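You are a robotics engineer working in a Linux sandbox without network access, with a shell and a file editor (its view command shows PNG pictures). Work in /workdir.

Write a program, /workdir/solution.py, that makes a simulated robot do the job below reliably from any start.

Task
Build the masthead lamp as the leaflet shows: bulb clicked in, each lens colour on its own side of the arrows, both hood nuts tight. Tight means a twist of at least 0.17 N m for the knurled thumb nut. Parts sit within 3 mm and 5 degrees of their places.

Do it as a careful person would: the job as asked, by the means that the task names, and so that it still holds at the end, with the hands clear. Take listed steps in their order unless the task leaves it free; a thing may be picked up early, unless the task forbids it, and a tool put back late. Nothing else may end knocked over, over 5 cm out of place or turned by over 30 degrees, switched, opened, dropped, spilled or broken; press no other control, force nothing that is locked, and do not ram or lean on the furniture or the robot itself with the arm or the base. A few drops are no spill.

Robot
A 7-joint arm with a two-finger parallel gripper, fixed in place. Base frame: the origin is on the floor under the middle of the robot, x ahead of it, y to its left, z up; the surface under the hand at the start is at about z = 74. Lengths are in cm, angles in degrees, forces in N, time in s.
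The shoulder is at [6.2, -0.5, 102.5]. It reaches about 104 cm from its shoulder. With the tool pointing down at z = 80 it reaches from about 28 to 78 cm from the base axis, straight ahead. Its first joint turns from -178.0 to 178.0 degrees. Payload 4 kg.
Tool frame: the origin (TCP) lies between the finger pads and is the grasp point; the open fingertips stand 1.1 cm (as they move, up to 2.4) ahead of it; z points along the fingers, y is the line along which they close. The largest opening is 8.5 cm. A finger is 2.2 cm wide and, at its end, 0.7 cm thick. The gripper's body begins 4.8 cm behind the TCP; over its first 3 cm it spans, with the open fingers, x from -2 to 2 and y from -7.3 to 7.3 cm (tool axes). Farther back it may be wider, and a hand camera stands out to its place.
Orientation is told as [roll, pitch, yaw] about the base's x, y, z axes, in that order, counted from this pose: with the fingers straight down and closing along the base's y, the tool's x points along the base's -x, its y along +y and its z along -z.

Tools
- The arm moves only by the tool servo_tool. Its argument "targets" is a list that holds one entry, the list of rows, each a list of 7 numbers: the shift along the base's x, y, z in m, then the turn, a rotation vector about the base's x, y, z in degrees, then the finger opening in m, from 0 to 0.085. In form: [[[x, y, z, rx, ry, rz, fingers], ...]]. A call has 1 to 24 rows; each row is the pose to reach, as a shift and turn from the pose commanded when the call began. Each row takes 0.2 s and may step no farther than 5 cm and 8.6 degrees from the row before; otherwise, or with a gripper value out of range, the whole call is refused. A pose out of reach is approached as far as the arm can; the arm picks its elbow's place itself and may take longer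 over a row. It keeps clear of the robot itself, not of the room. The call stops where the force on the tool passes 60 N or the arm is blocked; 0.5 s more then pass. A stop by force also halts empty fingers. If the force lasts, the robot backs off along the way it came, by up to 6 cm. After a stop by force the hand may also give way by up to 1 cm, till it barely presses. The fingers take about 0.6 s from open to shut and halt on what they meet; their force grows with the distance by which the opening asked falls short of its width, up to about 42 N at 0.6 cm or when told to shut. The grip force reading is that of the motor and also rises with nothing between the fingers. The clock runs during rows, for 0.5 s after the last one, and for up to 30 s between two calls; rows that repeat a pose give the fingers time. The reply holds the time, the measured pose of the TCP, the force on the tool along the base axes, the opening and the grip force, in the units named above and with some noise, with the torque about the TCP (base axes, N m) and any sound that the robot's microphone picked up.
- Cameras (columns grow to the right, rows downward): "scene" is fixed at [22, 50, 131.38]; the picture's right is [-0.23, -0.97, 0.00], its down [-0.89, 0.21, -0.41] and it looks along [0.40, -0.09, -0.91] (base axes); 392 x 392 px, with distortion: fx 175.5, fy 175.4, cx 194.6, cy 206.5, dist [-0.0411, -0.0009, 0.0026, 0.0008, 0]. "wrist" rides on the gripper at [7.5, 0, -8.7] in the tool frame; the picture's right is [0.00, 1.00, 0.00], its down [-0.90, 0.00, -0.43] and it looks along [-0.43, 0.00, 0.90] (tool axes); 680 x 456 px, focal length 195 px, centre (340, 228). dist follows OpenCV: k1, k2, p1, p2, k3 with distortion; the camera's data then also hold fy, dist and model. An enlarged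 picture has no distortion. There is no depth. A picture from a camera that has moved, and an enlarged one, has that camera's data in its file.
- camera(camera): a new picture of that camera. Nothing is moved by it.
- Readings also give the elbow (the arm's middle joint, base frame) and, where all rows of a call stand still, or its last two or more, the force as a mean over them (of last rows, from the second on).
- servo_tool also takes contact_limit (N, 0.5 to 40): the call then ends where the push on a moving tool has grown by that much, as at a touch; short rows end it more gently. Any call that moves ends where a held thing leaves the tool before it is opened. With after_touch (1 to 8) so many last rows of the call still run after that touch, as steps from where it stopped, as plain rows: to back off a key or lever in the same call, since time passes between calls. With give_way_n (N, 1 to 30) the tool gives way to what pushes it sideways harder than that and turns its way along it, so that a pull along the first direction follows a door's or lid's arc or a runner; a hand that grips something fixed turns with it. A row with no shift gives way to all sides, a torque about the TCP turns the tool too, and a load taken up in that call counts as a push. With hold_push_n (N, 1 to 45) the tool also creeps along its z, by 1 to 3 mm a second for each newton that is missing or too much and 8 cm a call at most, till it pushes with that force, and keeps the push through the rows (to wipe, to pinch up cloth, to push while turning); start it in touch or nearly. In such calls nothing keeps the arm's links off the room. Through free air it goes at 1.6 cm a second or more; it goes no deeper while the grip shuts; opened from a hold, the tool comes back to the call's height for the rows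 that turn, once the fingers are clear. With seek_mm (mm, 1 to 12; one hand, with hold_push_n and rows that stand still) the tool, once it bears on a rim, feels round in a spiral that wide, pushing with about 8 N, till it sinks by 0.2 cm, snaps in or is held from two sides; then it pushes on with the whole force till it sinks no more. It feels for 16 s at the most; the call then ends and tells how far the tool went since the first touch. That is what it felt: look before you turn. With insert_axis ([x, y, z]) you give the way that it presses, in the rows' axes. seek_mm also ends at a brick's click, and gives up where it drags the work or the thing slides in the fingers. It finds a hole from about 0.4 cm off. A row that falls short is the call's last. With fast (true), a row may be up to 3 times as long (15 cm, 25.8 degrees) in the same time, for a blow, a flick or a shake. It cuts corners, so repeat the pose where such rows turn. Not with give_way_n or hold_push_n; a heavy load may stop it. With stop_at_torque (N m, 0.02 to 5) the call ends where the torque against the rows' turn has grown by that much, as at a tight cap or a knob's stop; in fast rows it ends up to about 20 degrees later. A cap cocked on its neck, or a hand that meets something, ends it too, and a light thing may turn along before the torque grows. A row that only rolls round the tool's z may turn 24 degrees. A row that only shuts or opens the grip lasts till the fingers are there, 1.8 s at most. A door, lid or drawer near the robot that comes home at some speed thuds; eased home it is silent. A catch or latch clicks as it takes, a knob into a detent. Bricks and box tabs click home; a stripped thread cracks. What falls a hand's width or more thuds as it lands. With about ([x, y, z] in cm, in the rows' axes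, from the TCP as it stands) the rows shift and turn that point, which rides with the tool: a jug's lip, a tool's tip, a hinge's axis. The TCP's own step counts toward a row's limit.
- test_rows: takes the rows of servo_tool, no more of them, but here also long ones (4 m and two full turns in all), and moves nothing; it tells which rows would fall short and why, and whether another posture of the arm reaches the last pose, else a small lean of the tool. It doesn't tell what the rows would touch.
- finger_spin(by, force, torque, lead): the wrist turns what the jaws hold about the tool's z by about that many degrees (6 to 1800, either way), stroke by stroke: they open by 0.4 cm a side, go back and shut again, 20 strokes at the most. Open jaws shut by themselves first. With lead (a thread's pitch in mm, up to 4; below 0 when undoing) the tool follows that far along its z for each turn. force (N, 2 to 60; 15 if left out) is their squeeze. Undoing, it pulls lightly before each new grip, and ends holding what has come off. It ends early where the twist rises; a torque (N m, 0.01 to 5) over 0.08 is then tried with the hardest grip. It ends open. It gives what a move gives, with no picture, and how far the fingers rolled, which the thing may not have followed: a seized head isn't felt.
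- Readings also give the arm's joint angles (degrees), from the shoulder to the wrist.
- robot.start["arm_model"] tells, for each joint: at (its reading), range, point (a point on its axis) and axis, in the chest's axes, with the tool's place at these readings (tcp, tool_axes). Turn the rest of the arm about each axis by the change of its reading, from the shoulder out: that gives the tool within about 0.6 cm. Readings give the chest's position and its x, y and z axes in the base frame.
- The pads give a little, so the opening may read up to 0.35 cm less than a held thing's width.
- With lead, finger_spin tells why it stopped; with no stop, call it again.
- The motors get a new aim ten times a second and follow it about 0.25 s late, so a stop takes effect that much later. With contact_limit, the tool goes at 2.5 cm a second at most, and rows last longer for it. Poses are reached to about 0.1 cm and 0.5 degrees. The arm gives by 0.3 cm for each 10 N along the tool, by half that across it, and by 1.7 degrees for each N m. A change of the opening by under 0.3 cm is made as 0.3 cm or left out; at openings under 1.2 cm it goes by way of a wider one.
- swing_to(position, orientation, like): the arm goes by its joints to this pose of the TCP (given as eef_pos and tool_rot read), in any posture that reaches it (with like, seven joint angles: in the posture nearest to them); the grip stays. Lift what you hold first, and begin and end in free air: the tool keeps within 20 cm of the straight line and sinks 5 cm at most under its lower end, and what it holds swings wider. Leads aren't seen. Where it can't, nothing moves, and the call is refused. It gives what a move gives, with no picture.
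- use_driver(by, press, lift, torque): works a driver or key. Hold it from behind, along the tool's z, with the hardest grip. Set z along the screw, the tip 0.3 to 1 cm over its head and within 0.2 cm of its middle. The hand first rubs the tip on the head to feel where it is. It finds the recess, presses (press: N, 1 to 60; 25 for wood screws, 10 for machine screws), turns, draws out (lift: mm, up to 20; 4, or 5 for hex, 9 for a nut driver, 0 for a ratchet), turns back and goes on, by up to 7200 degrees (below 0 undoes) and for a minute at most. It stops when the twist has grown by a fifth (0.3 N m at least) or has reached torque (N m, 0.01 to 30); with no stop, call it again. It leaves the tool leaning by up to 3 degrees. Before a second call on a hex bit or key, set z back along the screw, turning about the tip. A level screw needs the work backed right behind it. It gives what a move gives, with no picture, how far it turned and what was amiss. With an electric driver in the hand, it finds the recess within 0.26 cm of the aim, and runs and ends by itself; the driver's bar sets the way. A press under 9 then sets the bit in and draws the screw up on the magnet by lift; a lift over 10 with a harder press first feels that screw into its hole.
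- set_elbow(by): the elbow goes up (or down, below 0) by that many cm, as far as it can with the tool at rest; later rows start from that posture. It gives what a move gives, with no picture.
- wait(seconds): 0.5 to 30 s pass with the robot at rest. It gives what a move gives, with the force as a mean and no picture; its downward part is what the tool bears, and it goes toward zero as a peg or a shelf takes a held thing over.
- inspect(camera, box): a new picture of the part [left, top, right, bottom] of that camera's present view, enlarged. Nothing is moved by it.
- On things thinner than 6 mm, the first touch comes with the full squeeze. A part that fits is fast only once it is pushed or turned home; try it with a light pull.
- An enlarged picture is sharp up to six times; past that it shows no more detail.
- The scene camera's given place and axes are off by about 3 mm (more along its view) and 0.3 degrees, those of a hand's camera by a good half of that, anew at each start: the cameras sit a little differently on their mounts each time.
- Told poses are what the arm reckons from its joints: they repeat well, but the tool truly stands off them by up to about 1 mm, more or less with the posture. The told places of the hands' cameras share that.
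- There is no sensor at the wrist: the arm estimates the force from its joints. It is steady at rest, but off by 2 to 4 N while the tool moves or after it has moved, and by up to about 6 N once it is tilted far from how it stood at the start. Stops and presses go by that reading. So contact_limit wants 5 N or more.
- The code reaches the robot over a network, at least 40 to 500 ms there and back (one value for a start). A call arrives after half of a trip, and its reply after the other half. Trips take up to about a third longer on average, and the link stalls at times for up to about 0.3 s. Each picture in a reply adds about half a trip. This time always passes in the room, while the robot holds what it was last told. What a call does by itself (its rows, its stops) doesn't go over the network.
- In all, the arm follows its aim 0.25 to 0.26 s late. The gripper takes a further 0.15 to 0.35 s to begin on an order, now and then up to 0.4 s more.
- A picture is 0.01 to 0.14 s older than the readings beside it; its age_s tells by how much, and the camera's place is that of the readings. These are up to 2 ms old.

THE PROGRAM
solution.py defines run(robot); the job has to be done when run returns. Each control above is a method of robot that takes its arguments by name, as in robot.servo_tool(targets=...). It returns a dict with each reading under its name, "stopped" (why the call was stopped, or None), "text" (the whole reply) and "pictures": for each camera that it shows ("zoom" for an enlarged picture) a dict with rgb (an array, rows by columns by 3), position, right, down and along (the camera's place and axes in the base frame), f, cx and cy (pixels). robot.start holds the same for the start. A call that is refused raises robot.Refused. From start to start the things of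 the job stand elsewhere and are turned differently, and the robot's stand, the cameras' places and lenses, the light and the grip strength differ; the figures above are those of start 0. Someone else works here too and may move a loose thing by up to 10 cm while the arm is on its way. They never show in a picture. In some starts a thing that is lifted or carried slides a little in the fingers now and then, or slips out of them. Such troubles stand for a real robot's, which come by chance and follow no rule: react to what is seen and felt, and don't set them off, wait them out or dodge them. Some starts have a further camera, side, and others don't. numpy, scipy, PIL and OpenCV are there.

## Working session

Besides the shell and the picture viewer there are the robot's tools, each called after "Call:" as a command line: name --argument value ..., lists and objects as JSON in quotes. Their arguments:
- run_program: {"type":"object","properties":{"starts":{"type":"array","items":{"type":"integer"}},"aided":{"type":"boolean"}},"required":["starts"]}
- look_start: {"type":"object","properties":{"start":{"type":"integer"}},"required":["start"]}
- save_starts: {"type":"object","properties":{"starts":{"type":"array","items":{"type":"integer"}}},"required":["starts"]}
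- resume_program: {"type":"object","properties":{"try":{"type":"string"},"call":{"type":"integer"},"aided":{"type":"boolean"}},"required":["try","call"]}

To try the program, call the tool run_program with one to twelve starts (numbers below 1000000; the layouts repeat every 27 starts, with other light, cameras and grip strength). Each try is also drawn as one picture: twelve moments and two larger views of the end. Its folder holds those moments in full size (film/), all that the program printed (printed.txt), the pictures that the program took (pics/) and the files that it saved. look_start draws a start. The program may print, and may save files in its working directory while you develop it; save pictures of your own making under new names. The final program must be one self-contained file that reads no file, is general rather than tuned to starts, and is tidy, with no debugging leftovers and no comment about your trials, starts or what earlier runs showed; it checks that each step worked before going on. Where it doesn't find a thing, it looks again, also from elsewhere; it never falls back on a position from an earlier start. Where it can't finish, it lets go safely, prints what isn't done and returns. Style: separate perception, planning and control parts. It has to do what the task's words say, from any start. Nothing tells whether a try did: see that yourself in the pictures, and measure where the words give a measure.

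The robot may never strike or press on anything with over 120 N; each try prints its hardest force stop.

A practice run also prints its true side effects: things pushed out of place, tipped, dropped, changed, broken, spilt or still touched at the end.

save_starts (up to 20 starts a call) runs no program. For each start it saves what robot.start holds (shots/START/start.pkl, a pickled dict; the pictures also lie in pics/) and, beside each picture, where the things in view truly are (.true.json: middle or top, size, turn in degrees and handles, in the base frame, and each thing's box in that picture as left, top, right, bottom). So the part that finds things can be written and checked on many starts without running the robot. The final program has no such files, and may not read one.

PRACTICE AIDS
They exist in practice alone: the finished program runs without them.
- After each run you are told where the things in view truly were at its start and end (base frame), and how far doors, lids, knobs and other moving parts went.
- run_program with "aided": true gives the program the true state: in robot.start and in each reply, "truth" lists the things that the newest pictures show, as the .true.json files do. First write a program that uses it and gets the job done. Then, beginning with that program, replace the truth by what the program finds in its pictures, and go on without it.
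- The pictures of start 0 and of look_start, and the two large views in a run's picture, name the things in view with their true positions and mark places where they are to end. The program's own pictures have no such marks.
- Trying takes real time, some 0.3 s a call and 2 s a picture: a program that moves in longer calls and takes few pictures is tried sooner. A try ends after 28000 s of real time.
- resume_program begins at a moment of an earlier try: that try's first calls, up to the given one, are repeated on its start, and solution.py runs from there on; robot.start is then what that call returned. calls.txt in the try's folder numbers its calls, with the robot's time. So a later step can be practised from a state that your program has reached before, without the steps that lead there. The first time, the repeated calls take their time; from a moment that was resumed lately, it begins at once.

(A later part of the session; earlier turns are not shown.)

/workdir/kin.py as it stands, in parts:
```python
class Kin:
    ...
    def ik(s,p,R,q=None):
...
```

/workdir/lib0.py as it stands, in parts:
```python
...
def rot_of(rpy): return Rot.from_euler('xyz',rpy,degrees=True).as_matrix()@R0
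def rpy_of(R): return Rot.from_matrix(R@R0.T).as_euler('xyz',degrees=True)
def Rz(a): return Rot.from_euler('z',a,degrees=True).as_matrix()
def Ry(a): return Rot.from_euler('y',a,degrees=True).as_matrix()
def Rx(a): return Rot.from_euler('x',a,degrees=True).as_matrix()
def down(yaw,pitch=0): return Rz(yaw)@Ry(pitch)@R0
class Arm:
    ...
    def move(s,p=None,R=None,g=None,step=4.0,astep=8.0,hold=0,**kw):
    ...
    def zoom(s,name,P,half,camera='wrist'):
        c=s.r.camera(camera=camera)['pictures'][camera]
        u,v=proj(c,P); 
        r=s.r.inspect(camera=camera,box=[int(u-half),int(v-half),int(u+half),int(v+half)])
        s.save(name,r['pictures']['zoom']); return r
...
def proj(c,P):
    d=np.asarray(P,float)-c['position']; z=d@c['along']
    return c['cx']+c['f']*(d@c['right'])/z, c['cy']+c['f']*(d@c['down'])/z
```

View /workdir/v/a.jpg

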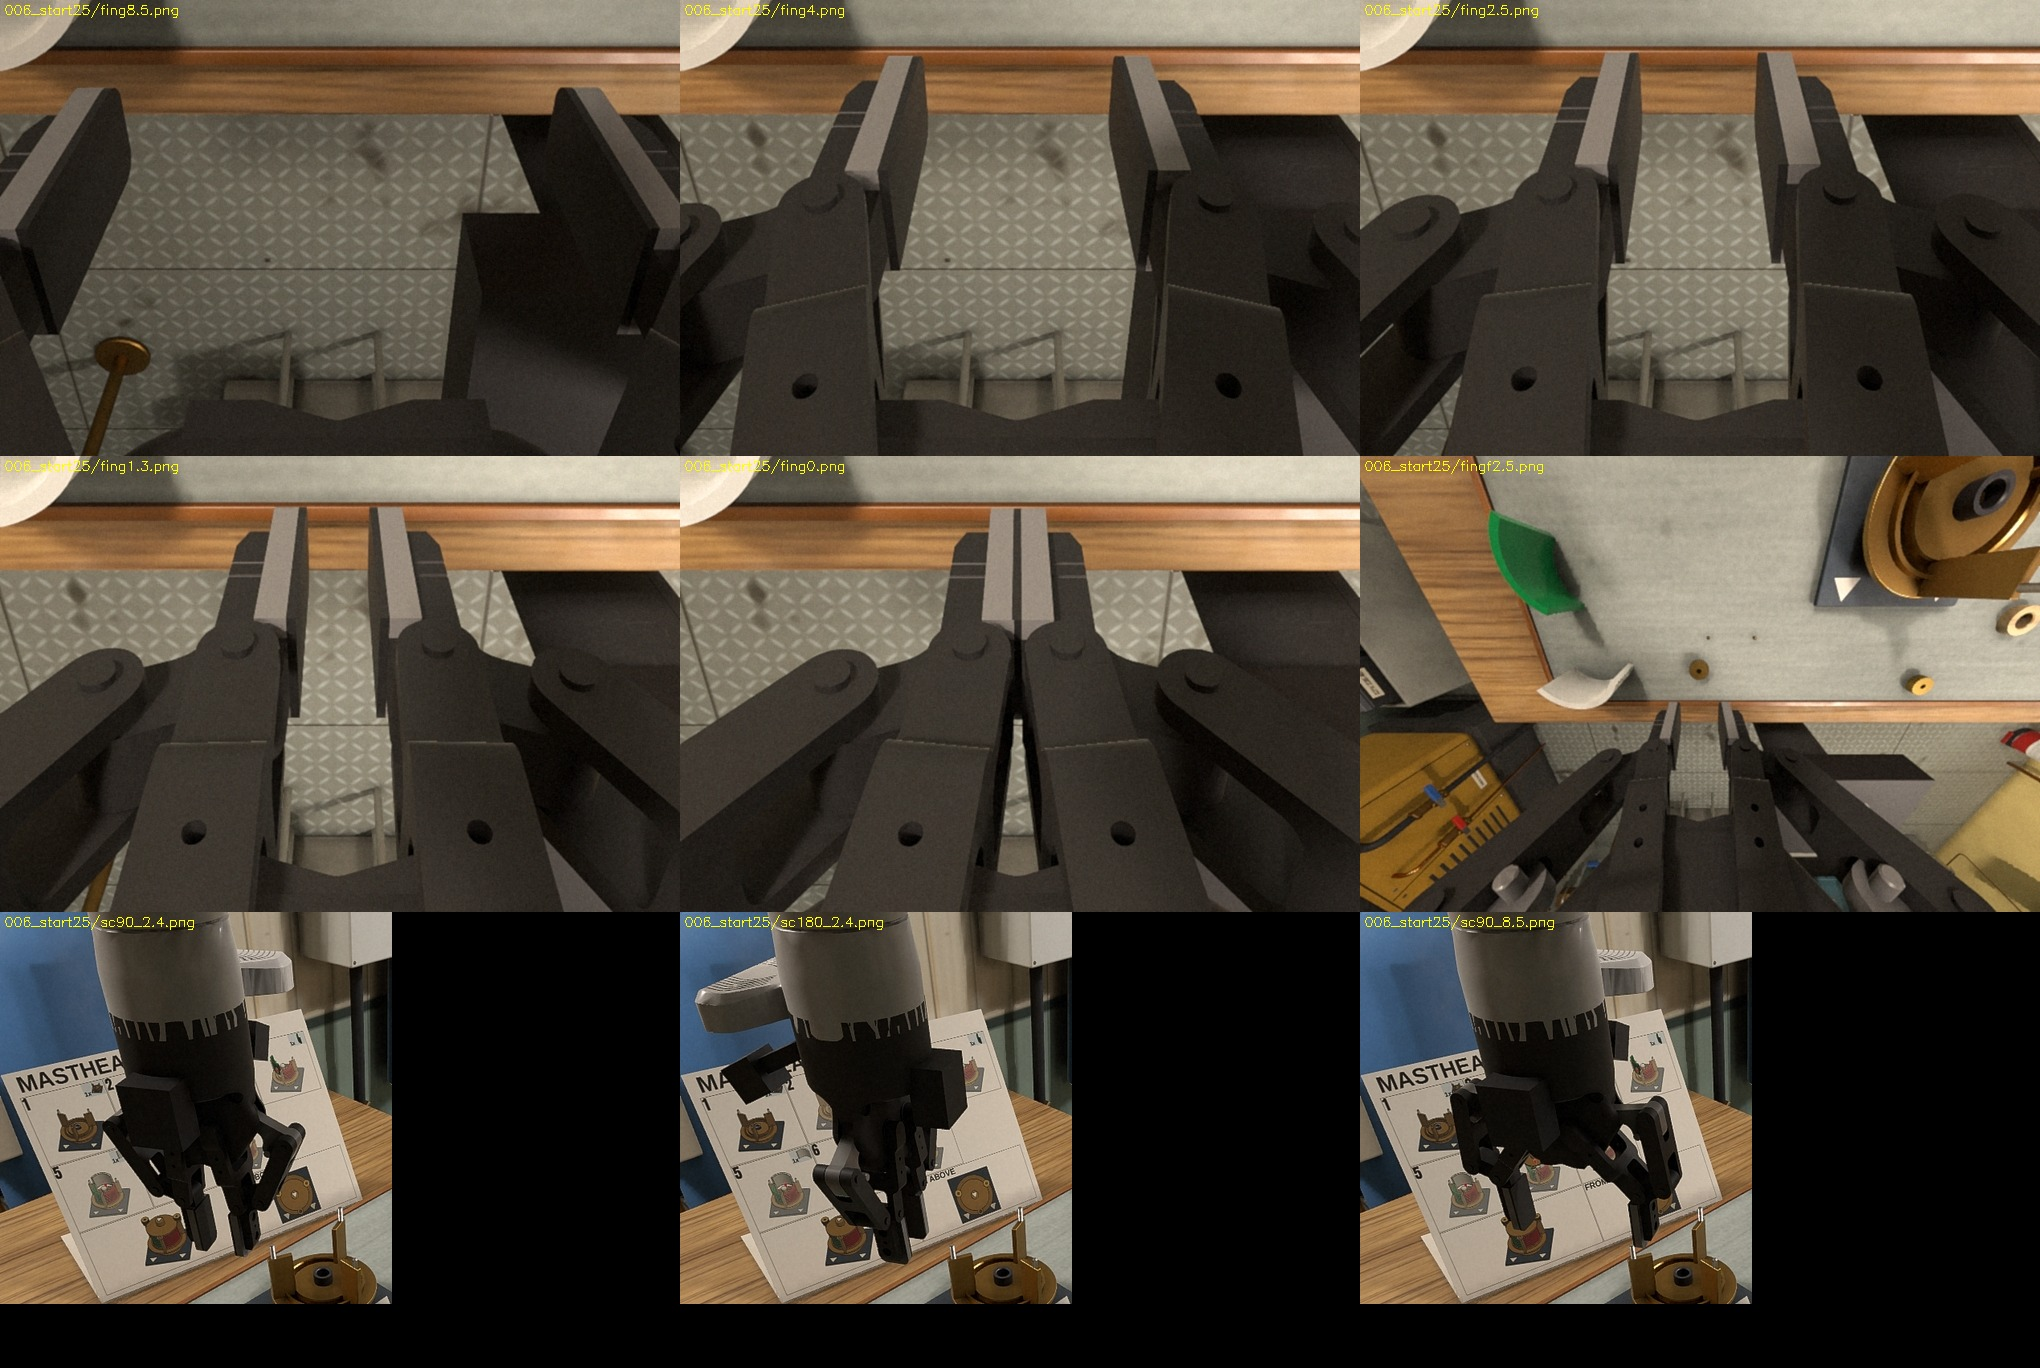

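```bash
cd /workdir && cat lib0.py kin.py > solution.py; cat >> solution.py <<'E'
def run(robot):
    a=Arm(robot); k=Kin(robot.start)
    def go(p,R):
        q,e=k.ik(np.array(p,float),R)
        if e>0.1 or abs(q[6])>172 or q[3]>143 or abs(q[5])>115 or abs(q[4])>170: print('skip',q.round(0),e); return False
        try: a.last=robot.swing_to(position=[float(v) for v in p],orientation=[float(v) for v in rpy_of(R)],like=q.tolist())
        except robot.Refused as ex: print('refused',ex); return False
        a.p=np.array(p,float); a.R=R; a.last=robot.wait(seconds=0.5)
        return True
    c=robot.start['pictures']['scene']; print(c['along'])
    p=np.array([42,0,112.]); a.move(p,down(-40)); go(p,down(-40))
    ax=np.array(c['along']); M=c['position']+ax*48-np.array(c['down'])*8
    y=M-c['position']; y/=np.linalg.norm(y)
    z=np.array([0,0,-1.]); z-=y*(z@y); z/=np.linalg.norm(z)
    for nm,R in (('side',np.c_[np.cross(y,z),y,z]),('side2',np.c_[-np.cross(y,z),-y,z]),('front',np.c_[y,np.cross(z,y),z]),('back',np.c_[-y,-np.cross(z,y),z])):
        if go(M+7*z,R):
            a.move(g=3,hold=3); a.zoom(nm,M,55,'scene')
    # small corrections
    go([50,20,98],down(200))
    for d in (0.0,0.02,0.02,0.05,0.05,-0.05,-0.05,0.1,-0.1,0.0):
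        r=a.move(a.p+[d,d,d]); print(d,a.p.round(2),r['eef_pos'],r['tool_rot'],r['ft_force'])
    for d in (0.2,0.2,-0.4,0.5,-0.5):
        r=a.move(None,Rx(d)@Ry(d)@Rz(d)@a.R); print(d,rpy_of(a.R).round(2),r['eef_pos'],r['tool_rot'],r['ft_force'])
    for i in range(3):
        r=robot.wait(seconds=1); print(r['eef_pos'],r['tool_rot'],r['ft_force'],r['wrist_torque'])
    a.move([50,25,90],down(200)); 
    r=a.move(g=0,hold=3); print(r['text'])
    r=a.move([50,25,79.5]); print(r['text'])
    r=a.move([50,25,76.5],step=0.2,contact_limit=6); print(r['text'])
    for i in range(2):
        r=robot.wait(seconds=1); print(r['eef_pos'],r['tool_rot'],r['ft_force'],r['wrist_torque'])
    for i in range(5):
        r=a.move(a.p+[0,0,0.1]); print(a.p,r['eef_pos'],r['tool_rot'],r['ft_force'],r['wrist_torque'])
    r=a.move([50,25,90]);
E
```

```text
(no output)
```

Call:
run_program --starts '[25]'

```text
start 25: the program ran to its end; ended at 91 s after 55 calls; force stops 0; side effects: none; picture: runs/007_start25/film.png
truly, at the start (base frame, cm): red sector lens middle [57.5, -20.1, 78.2], turned 110.0 degrees; green sector lens middle [49.0, 44.5, 78.2], turned 103.0 degrees; white sector lens middle [37.6, 42.4, 78.2], turned -176.0 degrees; lamp hood middle [42.9, -19.3, 76.8], turned 160.0 degrees; masthead bulb middle [53.0, -7.5, 76.2], turned -159.0 degrees; knurled thumb nut middle [36.6, 1.8, 75.9], turned -18.0 degrees; knurled thumb nut middle [38.7, 30.1, 75.9], turned 82.0 degrees; masthead lamp base middle [53.5, 10.0, 81.1], turned -90.0 degrees; lamp work board middle [50.5, 10.0, 75.1], turned -90.0 degrees
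truly, at the end (base frame, cm): red sector lens middle [57.5, -20.1, 78.2], turned 110.0 degrees; green sector lens middle [49.0, 44.5, 78.2], turned 103.0 degrees; white sector lens middle [37.6, 42.4, 78.2], turned -176.0 degrees; lamp hood middle [42.9, -19.3, 76.8], turned 160.0 degrees; masthead bulb middle [53.1, -7.6, 76.2], turned -70.0 degrees; knurled thumb nut middle [36.6, 1.8, 75.9], turned -18.0 degrees; knurled thumb nut middle [38.7, 30.1, 75.9], turned 82.0 degrees; masthead lamp base middle [53.5, 10.0, 81.1], turned -90.0 degrees; lamp work board middle [50.5, 10.0, 75.1], turned -90.0 degrees; masthead lamp leaflet middle [82.2, 6.7, 87.3], turned -100.0 degrees
_torque: [0.03, -0.06, 0.05]
grip_width: 0.0
grip_force: 31.8
joint angles: [28.8, 34.4, -0.8, 86.8, 0.3, 58.9, -9.5]
elbow: [27.09, 11.0, 137.22]
joints allow a turn about the tool's z of: [210.0, -230.0]
chest position: [-0.0, 0.0, 102.49]
chest axes: [[1.0, 0.0, 0.0], [0.0, 1.0, 0.0], [0.0, 0.0, 1.0]]
t: 79.6
eef_pos: [49.97, 24.96, 79.44]
tool_rot: [-0.1, -0.2, -159.9]
ft_force: [-0.7, 0.1, -0.3]
wrist_torque: [0.02, -0.15, 0.16]
grip_width: 0.0
grip_force: 32.1
joint angles: [28.9, 43.4, -0.8, 92.8, 0.5, 44.0, -9.7]
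elbow: [31.6, 13.49, 133.09]
joints allow a turn about the tool's z of: [210.0, -230.0]
chest position: [-0.0, 0.0, 102.49]
chest axes: [[1.0, 0.0, 0.0], [0.0, 1.0, 0.0], [0.0, 0.0, 1.0]]
STOP t: 82.7
eef_pos: [50.02, 25.0, 77.57]
tool_rot: [-0.1, -0.1, -159.9]
ft_force: [-1.0, -1.0, 0.0]
wrist_torque: [0.1, -0.15, 0.13]
grip_width: 0.0
grip_force: 32.1
joint angles: [28.9, 45.3, -0.8, 93.3, 0.6, 41.5, -9.7]
elbow: [32.39, 14.0, 132.11]
joints allow a turn about the tool's z of: [210.0, -230.0]
chest position: [-0.0, 0.0, 102.49]
chest axes: [[1.0, 0.0, 0.0], [0.0, 1.0, 0.0], [0.0, 0.0, 1.0]]
stopped in row 13: the force on the tool changed by as much as was asked; the commanded pose now lies on the row's line, as far along as the tool got
t: 82.7
eef_pos: [50.02, 25.0, 77.57]
tool_rot: [-0.1, -0.1, -159.9]
ft_force: [-1.0, -1.0, 0.0]
wrist_torque: [0.1, -0.15, 0.13]
grip_width: 0.0
grip_force: 32.1
joint angles: [28.9, 45.3, -0.8, 93.3, 0.6, 41.5, -9.7]
elbow: [32.39, 14.0, 132.11]
joints allow a turn about the tool's z of: [210.0, -230.0]
chest position: [-0.0, 0.0, 102.49]
chest axes: [[1.0, 0.0, 0.0], [0.0, 1.0, 0.0], [0.0, 0.0, 1.0]]
stopped in row 13: the force on the tool changed by as much as was asked; the commanded pose now lies on the row's line, as far along as the tool got
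[50.03, 25.0, 77.57] [-0.2, -0.1, -159.9] [-0.7, -0.8, -0.5] [0.1, -0.16, 0.13]
[50.03, 25.0, 77.57] [-0.2, -0.1, -159.9] [-0.7, -0.7, -0.6] [0.09, -0.17, 0.14]
[50.02 25.   77.67] [50.0, 25.0, 77.67] [-0.2, -0.1, -159.9] [-0.6, -0.1, -0.5] [0.01, -0.17, 0.09]
[50.02 25.   77.77] [50.01, 25.0, 77.76] [-0.2, -0.1, -159.9] [-0.5, -0.1, -1.2] [0.05, -0.16, 0.09]
[50.02 25.   77.87] [50.01, 24.99, 77.88] [-0.2, -0.1, -159.9] [-0.9, -0.2, -0.6] [0.07, -0.22, 0.06]
[50.02 25.   77.97] [50.03, 25.0, 77.98] [-0.2, -0.1, -159.9] [-1.0, -0.5, -0.9] [0.13, -0.23, 0.06]
[50.02 25.   78.07] [50.0, 25.02, 78.09] [-0.2, -0.1, -159.9] [-1.5, -0.4, -1.0] [0.13, -0.29, 0.03]
```

```bash
cd /workdir && R=runs/007_start25; head -22 $R/printed.txt; cat > /tmp/g.py <<'E'
import sys; sys.path.insert(0,'/workdir')
from lib0 import *
out=[]
for nm in ('side','side2','front','back'):
    try: d=pickle.load(open(f'runs/007_start25/{nm}.pkl','rb'))
    except: continue
    c=d['pic']; R=rot_of(d['rot']); p=np.array(d['p'])
    S=30; us,vs=np.meshgrid(np.arange(-11*S,11*S)/S,np.arange(-18*S,4*S)/S)
    ax=R[:,0] if 'side' in nm else R[:,1]
    P=p+us[...,None]*ax+vs[...,None]*R[:,2]
    u,v=proj(c,P)
    im=cv2.remap(c['rgb'][:,:,::-1],u.astype('f4')-.5,v.astype('f4')-.5,cv2.INTER_CUBIC)
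    im=(255*(im/255.)**0.6).astype('u1')
    for x in range(-10,11,2): cv2.line(im,((x+11)*S,0),((x+11)*S,22*S),(0,255,0) if x else (0,0,255),1); cv2.putText(im,str(x),((x+11)*S+2,22*S-5),0,.4,(0,0,255))
    for z in range(-16,4,2): cv2.line(im,(0,(z+18)*S),(22*S,(z+18)*S),(0,255,0) if z else (0,0,255),1); cv2.putText(im,str(z),(2,(z+18)*S-2),0,.4,(0,0,255))
    out.append(im)
cv2.imwrite('v/a.jpg',np.hstack(out[:3]))
E
python3 /tmp/g.py
```

```text
[ 0.5317 -0.5552 -0.6396]
0.0 [50. 20. 98.] [49.98, 20.01, 97.98] [0.1, 0.0, -159.9] [-0.7, -1.0, -0.1]
0.02 [50.02 20.02 98.02] [49.98, 20.01, 97.97] [0.1, 0.0, -159.9] [-0.7, -0.9, -0.1]
0.02 [50.04 20.04 98.04] [49.98, 20.01, 97.98] [0.1, 0.0, -159.9] [-0.7, -1.0, -0.1]
0.05 [50.09 20.09 98.09] [50.05, 20.09, 98.08] [0.1, 0.0, -159.9] [-0.5, -0.1, -0.2]
0.05 [50.14 20.14 98.14] [50.14, 20.16, 98.17] [0.1, 0.1, -159.9] [-0.2, 0.1, -0.2]
-0.05 [50.09 20.09 98.09] [50.08, 20.06, 98.15] [0.1, 0.0, -159.9] [-0.1, 0.5, -0.7]
-0.05 [50.04 20.04 98.04] [49.99, 20.01, 97.99] [0.1, 0.0, -159.9] [-0.1, -0.5, 1.1]
0.1 [50.14 20.14 98.14] [50.18, 20.16, 98.11] [0.1, 0.1, -159.9] [-0.5, -0.7, -0.9]
-0.1 [50.04 20.04 98.04] [50.03, 20.04, 97.99] [0.1, 0.0, -159.9] [-0.1, -0.8, -0.9]
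0.0 [50.04 20.04 98.04] [50.05, 20.05, 98.01] [0.1, 0.1, -159.9] [0.0, -0.9, -1.0]
0.2 [-2.600e-01 -1.200e-01 -1.598e+02] [50.06, 20.06, 98.01] [-0.4, -0.1, -159.9] [0.2, -1.4, -0.3]
0.2 [  -0.51   -0.24 -159.6 ] [50.04, 20.08, 98.08] [-0.4, -0.2, -159.4] [-0.4, -1.3, 0.0]
-0.4 [  -0.    0. -160.] [50.01, 20.06, 98.03] [0.1, 0.0, -159.9] [-0.8, 0.3, 0.3]
0.5 [  -0.64   -0.29 -159.49] [50.08, 20.05, 98.08] [-0.7, -0.2, -159.4] [-0.8, -1.0, 0.4]
-0.5 [-0.0000e+00  1.0000e-02 -1.5999e+02] [50.04, 20.05, 98.05] [-0.2, -0.1, -159.9] [-0.6, -0.7, 0.3]
[50.05, 20.06, 98.05] [-0.2, 0.0, -159.9] [-0.5, -0.7, 0.3] [0.1, -0.1, -0.07]
[50.05, 20.06, 98.06] [-0.2, 0.0, -159.9] [-0.6, -0.7, 0.3] [0.11, -0.1, -0.07]
[50.05, 20.06, 98.06] [-0.2, 0.0, -159.9] [-0.5, -0.7, 0.4] [0.11, -0.1, -0.07]
t: 78.2
eef_pos: [49.97, 25.0, 90.0]
tool_rot: [-0.2, -0.1, -159.9]
```

View /workdir/v/a.jpg

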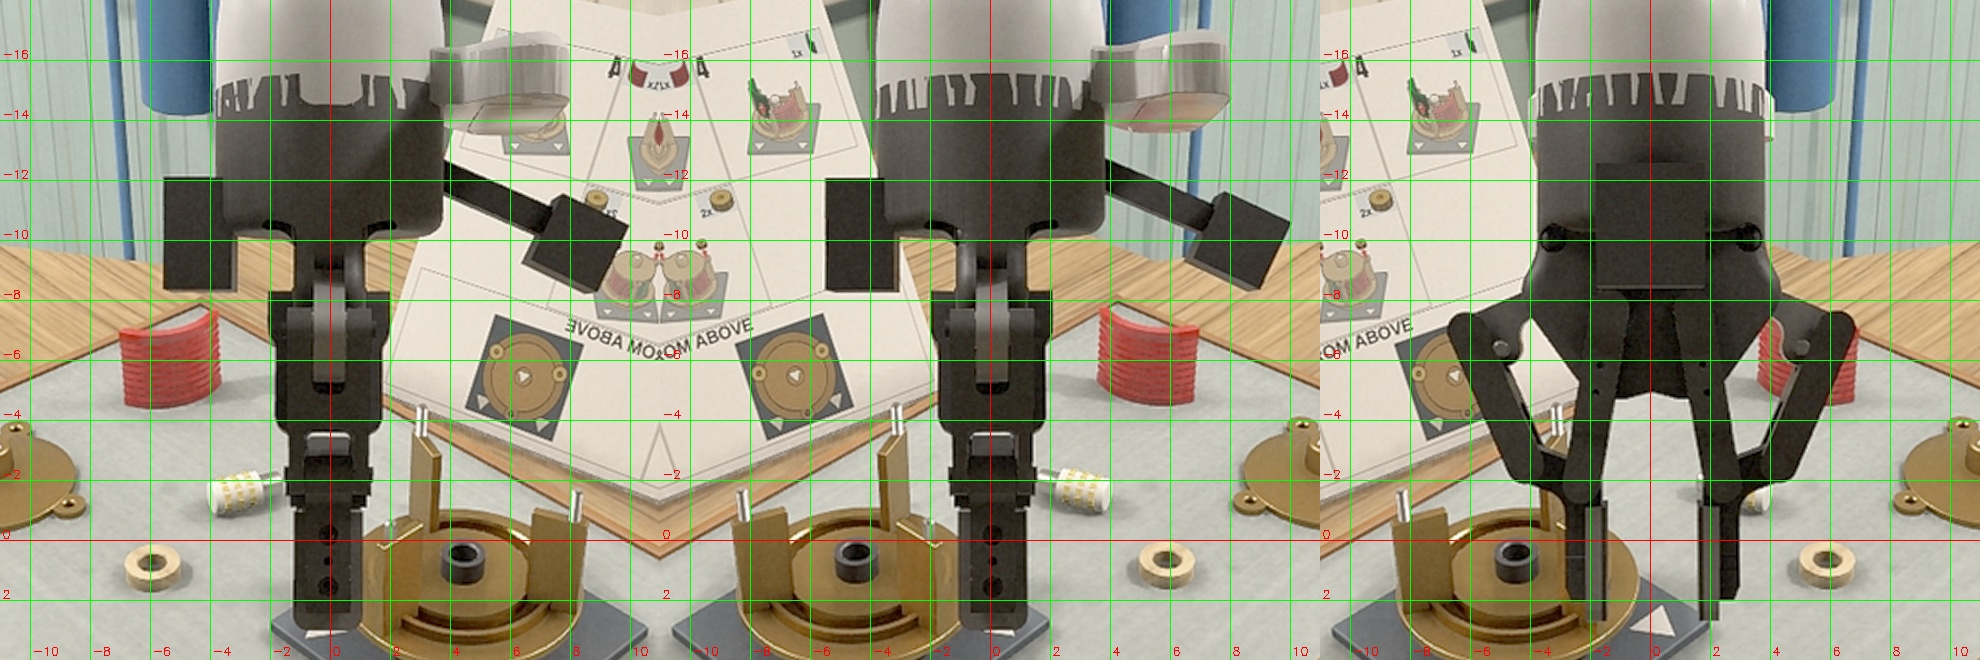

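```bash
cd /workdir && cat > /tmp/tri.py <<'E'
import sys; sys.path.insert(0,'/workdir')
from lib0 import *
def L(n,run='006_start25'): return pickle.load(open(f'runs/{run}/{n}.pkl','rb'))['pic']
def ray(c,u,v):
    d=c['along']+c['right']*(u-c['cx'])/c['f']+c['down']*(v-c['cy'])/c['f']; return c['position'],d/np.linalg.norm(d)
def tri(obs,O,run='006_start25'):
    A=0;b=0
    for n,u,v in obs:
        o,d=ray(L(n,run),u,v); M=np.eye(3)-np.outer(d,d); A=A+M; b=b+M@o
    P=np.linalg.solve(A,b)-O
    return P.round(2), 'r',np.hypot(*P[:2]).round(2),'ang',np.degrees(np.arctan2(-P[1],-P[0])).round(1)
def onz(n,u,v,z,O,run='006_start25'):
    o,d=ray(L(n,run),u,v); P=o+d*(z+75.2-o[2])/d[2]-O; return P.round(2),np.hypot(*P[:2]).round(2)
O=np.array([53.5,10,75.2])
print('pin',tri([('base0',252,162),('base5',506,230),('base7',191,315),('base8',488,314),('base9',485,353),('base10',194,353)],O))
print('studA',tri([('base0',510,288),('base7',483,328),('base8',357,403)],O))
print('front post outer top',tri([('base9',500,324),('base10',181,323),('base5',519,230)],O))
print('front post inner top',tri([('base9',427,324),('base10',253,323)],O))
print('front post outer bottom',tri([('base9',489,190),('base10',192,190)],O))
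O6=np.array([48.5,-5,75.2]); r='004_start6'
print('studL',tri([('base_topz',165,302),('base_az',192,405),('base_cz',326,893-456)],O6,r))
print('studR',tri([('base_topz',517,302),('base_az',493,405),('base_cz',477,765-456)],O6,r))
for u in (488,451,443,435,428,425,371,362): print(u,[onz('base_topz',u,229,z,O6,r) for z in (3.3,3.8,4.8)])
print('hood',[onz('hoodz',u,v,0.4,[37.4,-34,75.2],r) for u,v in ((209,219),(438,219),(214,152),(440,165),(341,336),(189,152),(323,327),(323,112))])
print('knob',[onz('hoodz',u,v,3.2,[37.4,-34,75.2],r) for u,v in ((297,241),(346,241),(323,282),(292,250),(357,250))])
print('nut',[onz('nutz',u,v,1.4,[37.4,23.5,75.2],r) for u,v in ((343,704-456),(255,704-456),(432,704-456),(320,704-456),(367,704-456))])
print('ring',[onz('ringz',u,v,1.0,[48.5,-5,75.2],r) for u,v in ((319,733-456),(250,733-456),(388,733-456),(279,733-456),(359,733-456))])
print('green',[onz('greenz',u,v,6.0,[51.5,22.6,75.2],r) for u,v in ((202,721-456),(223,707-456),(492,704-456),(472,692-456),(342,775-456),(342,752-456))])
print('white',[onz('whitez',u,v,6.0,[32,15.8,75.2],r) for u,v in ((248,620-456),(251,642-456),(369,841-456),(354,830-456),(404,755-456),(382,755-456))])
print('bulb',[onz('bulb1',u,v,1.05,[53,-7.5,75.2]) for u,v in ((229,1063-912),(305,1008-912),(260,1140-912),(370,1068-912),(358,1280-912),(461,1220-912),(410,1275-912))])
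E
python3 /tmp/tri.py | sed 's/array//g; s/np.float64//g'
```

```text
pin (([-5.75, -0.02, 11.08]), 'r', (5.75), 'ang', (0.2))
studA (([ 2.26,  5.25, 11.76]), 'r', (5.72), 'ang', (-113.3))
front post outer top (([-6.46, -0.01,  9.92]), 'r', (6.46), 'ang', (0.1))
front post inner top (([-3.53,  0.07,  9.93]), 'r', (3.53), 'ang', (-1.2))
front post outer bottom (([-6.73, -0.01,  3.85]), 'r', (6.73), 'ang', (0.1))
studL (([ 2.24, -5.4 , 11.86]), 'r', (5.85), 'ang', (112.6))
studR (([ 2.23,  5.41, 11.91]), 'r', (5.86), 'ang', (-112.4))
488 [(([0.03, 6.72, 3.3 ]), (6.72)), (([0.03, 6.59, 3.8 ]), (6.59)), (([0.03, 6.33, 4.8 ]), (6.33))]
451 [(([0.04, 5.01, 3.3 ]), (5.01)), (([0.03, 4.92, 3.8 ]), (4.92)), (([0.03, 4.72, 4.8 ]), (4.72))]
443 [(([0.04, 4.65, 3.3 ]), (4.65)), (([0.03, 4.55, 3.8 ]), (4.56)), (([0.03, 4.37, 4.8 ]), (4.37))]
435 [(([0.04, 4.28, 3.3 ]), (4.28)), (([0.04, 4.19, 3.8 ]), (4.19)), (([0.03, 4.03, 4.8 ]), (4.03))]
428 [(([0.04, 3.95, 3.3 ]), (3.95)), (([0.04, 3.88, 3.8 ]), (3.88)), (([0.03, 3.72, 4.8 ]), (3.72))]
425 [(([0.04, 3.82, 3.3 ]), (3.82)), (([0.04, 3.74, 3.8 ]), (3.74)), (([0.03, 3.59, 4.8 ]), (3.59))]
371 [(([0.04, 1.33, 3.3 ]), (1.33)), (([0.04, 1.3 , 3.8 ]), (1.3)), (([0.04, 1.25, 4.8 ]), (1.25))]
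362 [(([0.04, 0.91, 3.3 ]), (0.91)), (([0.04, 0.9 , 3.8 ]), (0.9)), (([0.04, 0.86, 4.8 ]), (0.86))]
hood [(([-3.29, -4.92,  0.4 ]), (5.92)), (([2.49, 3.76, 0.4 ]), (4.51)), (([-5.55, -2.82,  0.4 ]), (6.22)), (([0.32, 5.03, 0.4 ]), (5.04)), (([ 5.29, -3.37,  0.4 ]), (6.27)), (([-6.13, -3.71,  0.4 ]), (7.16)), (([ 4.34, -3.83,  0.4 ]), (5.78)), (([-4.37,  2.  ,  0.4 ]), (4.81))]
knob [(([-1.07, -1.47,  3.2 ]), (1.82)), (([0.02, 0.17, 3.2 ]), (0.18)), (([ 1.04, -1.63,  3.2 ]), (1.93)), (([-0.86, -1.86,  3.2 ]), (2.05)), (([0.6 , 0.33, 3.2 ]), (0.69))]
nut [(([0.02, 0.01, 1.4 ]), (0.02)), (([ 0.75, -1.  ,  1.4 ]), (1.25)), (([-0.73,  1.04,  1.4 ]), (1.27)), (([ 0.21, -0.25,  1.4 ]), (0.33)), (([-0.18,  0.29,  1.4 ]), (0.34))]
ring [(([ -9.02, -15.99,   1.  ]), (18.36)), (([ -9.92, -17.34,   1.  ]), (19.98)), (([ -8.11, -14.64,   1.  ]), (16.73)), (([ -9.54, -16.77,   1.  ]), (19.3)), (([ -8.49, -15.21,   1.  ]), (17.42))]
green [(([ 1.83, -3.18,  6.  ]), (3.67)), (([ 1.2 , -2.97,  6.  ]), (3.2)), (([-2.82,  2.41,  6.  ]), (3.71)), (([-2.77,  1.79,  6.  ]), (3.3)), (([1.01, 0.59, 6.  ]), (1.17)), (([0.47, 0.19, 6.  ]), (0.51))]
white [(([-1.01, -4.2 ,  6.  ]), (4.32)), (([-0.52, -3.78,  6.  ]), (3.82)), (([2.88, 3.08, 6.  ]), (4.22)), (([2.83, 2.43, 6.  ]), (3.73)), (([-0.25,  1.99,  6.  ]), (2.0)), (([0.15, 1.44, 6.  ]), (1.45))]
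bulb [(([1.76, 1.56, 1.05]), (2.35)), (([2.46, 0.22, 1.05]), (2.47)), (([0.37, 1.33, 1.05]), (1.39)), (([ 1.32, -0.61,  1.05]), (1.46)), (([-2.51,  0.18,  1.05]), (2.52)), (([-1.63, -1.7 ,  1.05]), (2.36)), (([-2.56, -0.71,  1.05]), (2.66))]
```

```bash
mkdir -p /workdir/src && cd /workdir && cat > src/10_geometry.py <<'E'
# ----------------------------------------------------------------------------
# Geometry
# ----------------------------------------------------------------------------

X, Y, Z = np.eye(3)
TOOL_DOWN = np.diag([-1.0, 1.0, -1.0])


def unit(v):
    v = np.asarray(v, float)
    return v / np.linalg.norm(v, axis=-1, keepdims=True)


def turn(axis, degrees):
    return Rotation.from_rotvec(unit(axis) * degrees, degrees=True).as_matrix()


def turn_vector(rot):
    return Rotation.from_matrix(rot).as_rotvec(degrees=True)


def heading(v):
    return float(np.degrees(np.arctan2(v[1], v[0])))


def wrap(degrees):
    return (degrees + 180.0) % 360.0 - 180.0


def angle_between(a, b):
    return float(np.degrees(np.arccos(np.clip(unit(a) @ unit(b), -1, 1))))


def polar(radius, degrees, z=0.0):
    a = np.radians(degrees)
    return np.stack(np.broadcast_arrays(radius * np.cos(a), radius * np.sin(a), z), axis=-1)


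class Pose:
    """A rigid motion: position p (cm) and rotation matrix R."""

    def __init__(self, p=(0.0, 0.0, 0.0), R=np.eye(3)):
        self.p = np.array(p, float)
        self.R = np.array(R, float)

    def __matmul__(self, other):
        return Pose(self.apply(other.p), self.R @ other.R)

    def apply(self, points):
        return np.asarray(points) @ self.R.T + self.p

    def local(self, points):
        return (np.asarray(points) - self.p) @ self.R

    def inverse(self):
        return Pose(-self.p @ self.R, self.R.T)

    def shifted(self, shift):
        return Pose(self.p + shift, self.R)

    def raised(self, height):
        return self.shifted(Z * height)

    def nudged(self, step, pivot=None):
        """Shifted by step[:3] and turned about the pivot by the rotation vector step[3:6]."""
        rot = Rotation.from_rotvec(step[3:6], degrees=True).as_matrix()
        pivot = self.p if pivot is None else pivot
        return Pose(pivot + rot @ (self.p - pivot) + step[:3], rot @ self.R)


def box(low, high, pose=Pose()):
    return pose.apply(np.array(list(itertools.product(*zip(low, high))), float))


def drum(radius, z0, z1, at=(0, 0, 0), top_radius=None):
    angles = np.arange(0, 360, 20)
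    return np.vstack([polar(radius, angles, z0), polar(top_radius or radius, angles, z1)]) + at


def wall(r0, r1, z0, z1, half_angle=180.0, at=(0, 0, 0)):
    """A curved wall as a list of convex pieces."""
    cuts = np.linspace(-half_angle, half_angle, int(half_angle / 12) + 2)
    inner = r0 / np.cos(np.radians(cuts[1] - cuts[0]) / 2)
    return [np.vstack([polar(r, cuts[i:i + 2], z) for r in (inner, r1) for z in (z0, z1)]) + at
            for i in range(len(cuts) - 1)]


def line(a, b, count):
    """An edge as rows of point and tangent."""
    a, b = np.asarray(a, float), np.asarray(b, float)
    points = a + (b - a) * ((np.arange(count) + 0.5) / count)[:, None]
    return np.hstack([points, np.tile(unit(b - a), (count, 1))])


def outline(corners, count):
    return np.vstack([line(a, b, count) for a, b in zip(corners, np.roll(corners, -1, axis=0))])


def arc(radius, z, count, at=(0, 0, 0), half_angle=180.0):
    angles = half_angle * (2 * (np.arange(count) + 0.5) / count - 1)
    return np.hstack([polar(radius, angles, z) + at, polar(1.0, angles + 90)])


class Shape:
    """A rigid thing: convex pieces, sharp edges, and cylinders that show an outline."""

    def __init__(self, pieces, edges=(), cylinders=()):
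        self.pieces = pieces
        self.corners = np.vstack(pieces)
        self.middle = (self.corners.min(axis=0) + self.corners.max(axis=0)) / 2
        self.radius = float(np.linalg.norm(self.corners - self.middle, axis=1).max())
        self.sharp = np.vstack(edges) if len(edges) else np.zeros((0, 6))
        self.cylinders = cylinders
        planes = [np.unique(ConvexHull(piece).equations.round(5), axis=0) for piece in pieces]
        self.first = np.cumsum([0] + [len(p) for p in planes[:-1]])
        self.planes = np.vstack(planes)

    def edges(self, eye):
        """All edges as seen from a point of the shape's frame, the hidden ones included."""
        rows = [self.sharp]
        for radius, z0, z1, at, count in self.cylinders:
            away = eye - at
            spread = np.degrees(np.arccos(radius / max(np.hypot(*away[:2]), radius)))
            for side in (-1, 1):
                foot = polar(radius, heading(away) + side * spread) + at
                rows.append(line(foot + Z * z0, foot + Z * z1, count))
        return np.vstack(rows)

    def distance(self, points):
        """Distance of each point from the surface, below zero inside; a little short near corners."""
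        heights = points @ self.planes[:, :3].T + self.planes[:, 3]
        return np.maximum.reduceat(heights, self.first, axis=1).min(axis=1)

    def hides(self, points, eye, grow=-0.03):
        """Whether the line from each point to the eye passes through the shape."""
        height = points @ self.planes[:, :3].T + self.planes[:, 3] - grow
        slope = (eye - points) @ self.planes[:, :3].T
        slope[np.abs(slope) < 1e-9] = 1e-9
        cross = -height / slope
        enter = np.maximum.reduceat(np.where(slope < 0, cross, 0.0), self.first, axis=1)
        leave = np.minimum.reduceat(np.where(slope > 0, cross, 1.0), self.first, axis=1)
        return (leave > np.maximum(enter, 0.0)).any(axis=1)

    @functools.cached_property
    def skin(self):
        """Points all over the shape, about half a centimetre apart."""
        points = [self.corners]
        for piece in self.pieces:
            for a, b, c in piece[ConvexHull(piece).simplices]:
                n = int(max(np.linalg.norm(b - a), np.linalg.norm(c - a), np.linalg.norm(c - b)) / 0.5) + 1
                u, v = np.triu_indices(n + 1)
                points.append(a + np.outer(u / n, b - a) + np.outer(1 - v / n, c - a))
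        points = np.vstack(points)
        return points[np.unique(np.round(points / 0.4), axis=0, return_index=True)[1]]


E
cat > src/00_head.py <<'E'
import functools
import itertools

import cv2
import numpy as np
from scipy.spatial import ConvexHull
from scipy.spatial.transform import Rotation

E
cat > dev.py <<'E'
import pickle, sys
for f in ('00_head','10_geometry'): exec(open(f'/workdir/src/{f}.py').read())
np.set_printoptions(precision=3,suppress=True,linewidth=160)
MOUNT=Pose([7.5,0,-8.7],np.array([[0,1,0],[-0.9027,0,-0.4302],[-0.4302,0,0.9027]]).T); 
u_,_,v_=np.linalg.svd(MOUNT.R); MOUNT.R=u_@v_
class View:
    def __init__(s,pic,w=8.5):
        R=np.array([pic['right'],pic['down'],pic['along']]).T; u,_,v=np.linalg.svd(R)
        s.told=Pose(pic['position'],u@v); s.tool=s.told@MOUNT.inverse(); s.f=pic['f']; s.c=np.array([pic['cx'],pic['cy']])-0.5
        s.rgb=pic['rgb']; s.img=cv2.GaussianBlur(pic['rgb'].astype('f4'),(0,0),1.0); s.w=w
    def cam(s,m): return s.tool@MOUNT.nudged(m[:6])
    def project(s,P,m):
        q=s.cam(m).local(P); return s.c+s.f*(1+(m[6] if len(m)>6 else 0))*q[...,:2]/q[...,2:]
def load(run,n,w=8.5): return View(pickle.load(open(f'/workdir/runs/{run}/{n}.pkl','rb'))['pic'],w)
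def tip(w): return np.sqrt(5.75**2-(w/2-0.57)**2)-3.3
@functools.lru_cache(None)
def hand(w):
    t=tip(w); P=[]
    for s in (1,-1):
        M=np.array([1,s,1])
        P.append(box([-1.1,w/2,t-3.75],[1.1,w/2+0.7,t])*M)
        P.append(box([-0.8,w/2+.7,t-4.5],[0.8,w/2+1.4,t-0.6])*M)
        P.append(np.vstack([box([-1.5,w/2+0.1,t-5.1],[1.5,w/2+3.3,t-3.9]),box([-2,0.6,-8.4],[2,7.0,-6.5])])*M)
    P.append(box([-2,-4,-10],[2,4,-4.8])); P.append(drum(3.8,-20,-10))
    return Shape(P)
def sample(img,uv):
    return cv2.remap(img,uv[...,0].astype('f4'),uv[...,1].astype('f4'),cv2.INTER_LINEAR,borderMode=cv2.BORDER_REPLICATE)
def visible(v,shape,pose,m,others=(),usehand=True):
    eye=v.cam(m).p; E=shape.edges(pose.local(eye)); P=pose.apply(E[:,:3])
    ok=~shape.hides(E[:,:3],pose.local(eye))
    if usehand: ok&=~hand(v.w).hides(v.tool.local(P),v.tool.local(eye),0.1)
    for sh,po in others: ok&=~sh.hides(po.local(P),po.local(eye))
    uv=v.project(P,m); ok&=(uv>3).all(1)&(uv<[676,452]).all(1)
    return E,ok
def match(v,shape,pose,m,reach,others=(),usehand=True):
    E,ok=visible(v,shape,pose,m,others,usehand); idx=np.flatnonzero(ok); E=E[ok]
    P=pose.apply(E[:,:3]); uv=v.project(P,m); t=unit(v.project(P+0.01*E[:,3:]@pose.R.T,m)-uv); n=t@[[0,1],[-1,0]]
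    sc=v.f/np.linalg.norm(P-v.cam(m).p,axis=1).mean(); r=max(2.0,reach*sc)
    s=np.arange(-int(r)-2,int(r)+2.01,0.5)
    prof=sum(sample(v.img,uv[:,None]+s[None,:,None]*n[:,None]+k*t[:,None]) for k in (-2,0,2))/3
    g=np.linalg.norm(prof[:,2:]-prof[:,:-2],axis=2)/(np.linalg.norm(prof[:,1:-1],axis=2)+60)**0.5/15; s=s[1:-1]
    pk=(g[:,1:-1]>=g[:,:-2])&(g[:,1:-1]>g[:,2:]); gg=g[:,1:-1]
    sco=pk*gg/(gg+0.03)*np.exp(-0.5*(s[1:-1]/r*1.5)**2); k=sco.argmax(1)+1; i=np.arange(len(k))
    a,b,c=g[i,k-1],g[i,k],g[i,k+1]; off=s[k]+0.25*(a-c)/np.minimum(a-2*b+c,-1e-9)
    wgt=(b/(b+0.03))*(b>0.012)*(sco.max(1)>0)
    return idx,uv+off[:,None]*n,n,wgt,sc
def solve(fn,x,sig,scale,iters=4):
    x=x.copy(); free=np.flatnonzero(sig>0)
    for it in range(iters):
        r,w=fn(x); J=np.stack([(fn(x+1e-3*np.eye(len(x))[i])[0]-r)/1e-3 for i in free],1)
        W=w/(1+(r/scale)**2)**2/scale**2
        H=J.T@(J*W[:,None])+np.diag(1/sig[free]**2)
        x[free]-=np.linalg.solve(H,J.T@(W*r)+x[free]/sig[free]**2)
    return x,r,w
def overlay(v,shape,pose,m,others=(),usehand=True,S=1):
    im=cv2.resize(v.rgb[:,:,::-1],None,fx=S,fy=S,interpolation=cv2.INTER_CUBIC); E,ok=visible(v,shape,pose,m,others,usehand)
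    for u in v.project(pose.apply(E[ok,:3]),m): cv2.circle(im,tuple((((u+.5)*S-.5)*16).astype(int)),14,(255,0,255),-1,cv2.LINE_AA,4)
    return im
def grid(ims,cols,name='/workdir/v/a.jpg'):
    ims=list(ims)+[ims[0]*0]*(-len(ims)%cols)
    cv2.imwrite(name,np.vstack([np.hstack(ims[i:i+cols]) for i in range(0,len(ims),cols)]),[1,92])
def calib(make,dims,views,pose,m,psig,msig,reaches,dsig=0.1,vsig=0.05,fixed=(),usehand=True,posefn=None,others=()):
    """fit dims, pose, mount and a small shift per view"""
    keys=[k for k in dims if k not in fixed]; nv=len(views); D=dict(dims); m=np.array(m,float)
    x=np.zeros(6+7+len(keys)+3*nv); sig=np.r_[psig,msig,[dsig*(20 if k[0]=='a' else 1) for k in keys],[vsig]*3*nv]
    cache={}
    def un(x):
        key=tuple(x[13:13+len(keys)])
        if key not in cache: cache[key]=make({**dims,**{k:dims[k]+key[i] for i,k in enumerate(keys)}})
        po=pose.nudged(x[:6]); sh=x[13+len(keys):].reshape(-1,3)
        return cache[key],[(posefn(v,po) if posefn else po).shifted(sh[i]) for i,v in enumerate(views)],m+x[6:13]
    for reach in reaches:
        sh,ps,mm=un(x); M=[match(v,sh,p,mm,reach,others,usehand) for v,p in zip(views,ps)]
        def fn(x):
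            sh,ps,mm=un(x); R=[];W=[]
            for v,p,(idx,q,n,w,sc) in zip(views,ps,M):
                E=sh.edges(p.local(v.cam(mm).p))[idx]; R.append(((v.project(p.apply(E[:,:3]),mm)-q)*n).sum(1)/sc); W.append(w)
            return np.concatenate(R),np.concatenate(W)
        x,r,w=solve(fn,x,sig,reach/2.5,2)
    sh,ps,mm=un(x)
    print('med res',np.median(np.abs(r[w>0])).round(4),'pose',pose.nudged(x[:6]).p,x[3:6],'mount',mm,'\nshifts',x[13+len(keys):].reshape(-1,3).std(0))
    print({k:round(float(dims[k]+x[13+i]),3) for i,k in enumerate(keys)})
    return sh,ps,mm
E
cat > /tmp/c1.py <<'E'
exec(open('/workdir/dev.py').read())
def lamp(d):
    g=type('o',(),d); P=[box([-g.pl,-g.pl,0],[g.pl,g.pl,g.pz]),drum(4,g.pz,3.3),drum(g.dr,g.dz0,g.dz),drum(g.ir,g.dz,g.iz),*wall(g.or0,g.or1,g.dz,g.oz),*wall(.8,g.sr,g.iz,g.sz)]
    E=[outline([[g.t1,s*g.ty,g.tz],[g.t0,s*g.ty+g.tw,g.tz],[g.t0,s*g.ty-g.tw,g.tz]],8) for s in (1,-1)]
    E+=[outline(polar(g.pl*2**.5,np.arange(45,360,90),g.pz),12),outline(polar(g.pb*2**.5,np.arange(45,360,90),0.),12),arc(g.dr,g.dz,60),arc(g.dr,g.dz0,40),arc(g.ir,g.iz,30),arc(g.or1,g.oz,30),arc(g.or0,g.oz,30),arc(g.or1,g.dz,30),arc(g.sr,g.sz,24),arc(g.si,g.sz,16),arc(g.sr,g.iz,16)]
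    C=[(g.sr,g.iz,g.sz,np.zeros(3),4)]
    for a,top in ((0,g.pin),(g.ang,g.stud),(-g.ang,g.stud)):
        T=Pose(R=turn(Z,a)); b=box([g.p0,-g.pw,g.dz],[g.p1,g.pw,g.ptop],T); P.append(b); at=polar(g.rs,a); P.append(drum(g.r,g.ptop,top,at))
        E+=[line(b[i],b[i+1],8) for i in (0,2,4,6)]+[outline(b[[1,3,7,5]],3)]
        C.append((g.r,g.ptop,top-0.2,at,6)); E.append(arc(g.rt,top,8,at))
    return Shape(P,E,C)
D=dict(pl=7.5,pb=7.5,pz=.8,dr=6.6,dz=3.8,dz0=3.3,ir=3.75,iz=4.2,or0=4.7,or1=5.0,oz=4.3,sr=1.25,si=.87,sz=5.4,t1=7.05,t0=4.83,ty=5.1,tw=1.33,tz=.82,pin=11.1,stud=11.9,ang=112.5,p0=3.5,p1=6.55,pw=.25,ptop=9.9,rs=5.8,r=.3,rt=.17)
V=[load('006_start25','base%d'%i) for i in range(11)]
pose=Pose([53.5,10,75.2],turn(Z,180))
sh,ps,m=calib(lamp,D,V,pose,np.zeros(7),[.3,.3,.1,0,0,1],[.2,.2,.2,.3,.3,.3,.01],[.3,.3,.2,.15,.1,.1,.07],dsig=0.15)
grid([overlay(V[i],sh,ps[i],m,S=1.5) for i in (0,5,8,9)],2)
V=[load('004_start6','base_'+i) for i in ('topz','topzz','az','bz','cz')]
pose=Pose([48.5,-5,75.2],turn(Z,180))
calib(lamp,D,V,pose,np.zeros(7),[.3,.3,.1,0,0,1],[.2,.2,.2,.3,.3,.3,.01],[.3,.3,.2,.15,.1,.1,.07],dsig=0.15)
E
time python3 /tmp/c1.py
```

```text
med res 0.0209 pose [53.5    9.976 75.256] [ 0.     0.    -0.053] mount [ 0.066  0.051 -0.076 -0.054 -0.04   0.075  0.001] 
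shifts [0.01  0.008 0.012]
{'pl': 7.523, 'pb': 7.5, 'pz': 0.76, 'dr': 6.596, 'dz': 3.84, 'dz0': 3.373, 'ir': 3.764, 'iz': 4.367, 'or0': 4.719, 'or1': 4.949, 'oz': 4.317, 'sr': 1.2, 'si': 0.902, 'sz': 5.216, 't1': 7.086, 't0': 4.789, 'ty': 5.017, 'tw': 1.372, 'tz': 0.953, 'pin': 11.097, 'stud': 11.843, 'ang': 112.525, 'p0': 3.639, 'p1': 6.476, 'pw': 0.278, 'ptop': 9.88, 'rs': 5.811, 'r': 0.278, 'rt': 0.188}
med res 0.0149 pose [48.499 -4.995 75.247] [0.    0.    0.083] mount [-0.049  0.033 -0.005 -0.015  0.234  0.131  0.001] 
shifts [0.024 0.017 0.025]
{'pl': 7.535, 'pb': 7.5, 'pz': 0.821, 'dr': 6.629, 'dz': 3.831, 'dz0': 3.338, 'ir': 3.786, 'iz': 4.319, 'or0': 4.729, 'or1': 4.901, 'oz': 4.255, 'sr': 1.233, 'si': 0.908, 'sz': 5.414, 't1': 7.091, 't0': 4.817, 'ty': 5.048, 'tw': 1.364, 'tz': 0.889, 'pin': 10.958, 'stud': 11.879, 'ang': 112.598, 'p0': 3.657, 'p1': 6.525, 'pw': 0.291, 'ptop': 9.92, 'rs': 5.845, 'r': 0.288, 'rt': 0.194}
real	0m17.359s
user	0m19.931s
sys	0m0.471s
```

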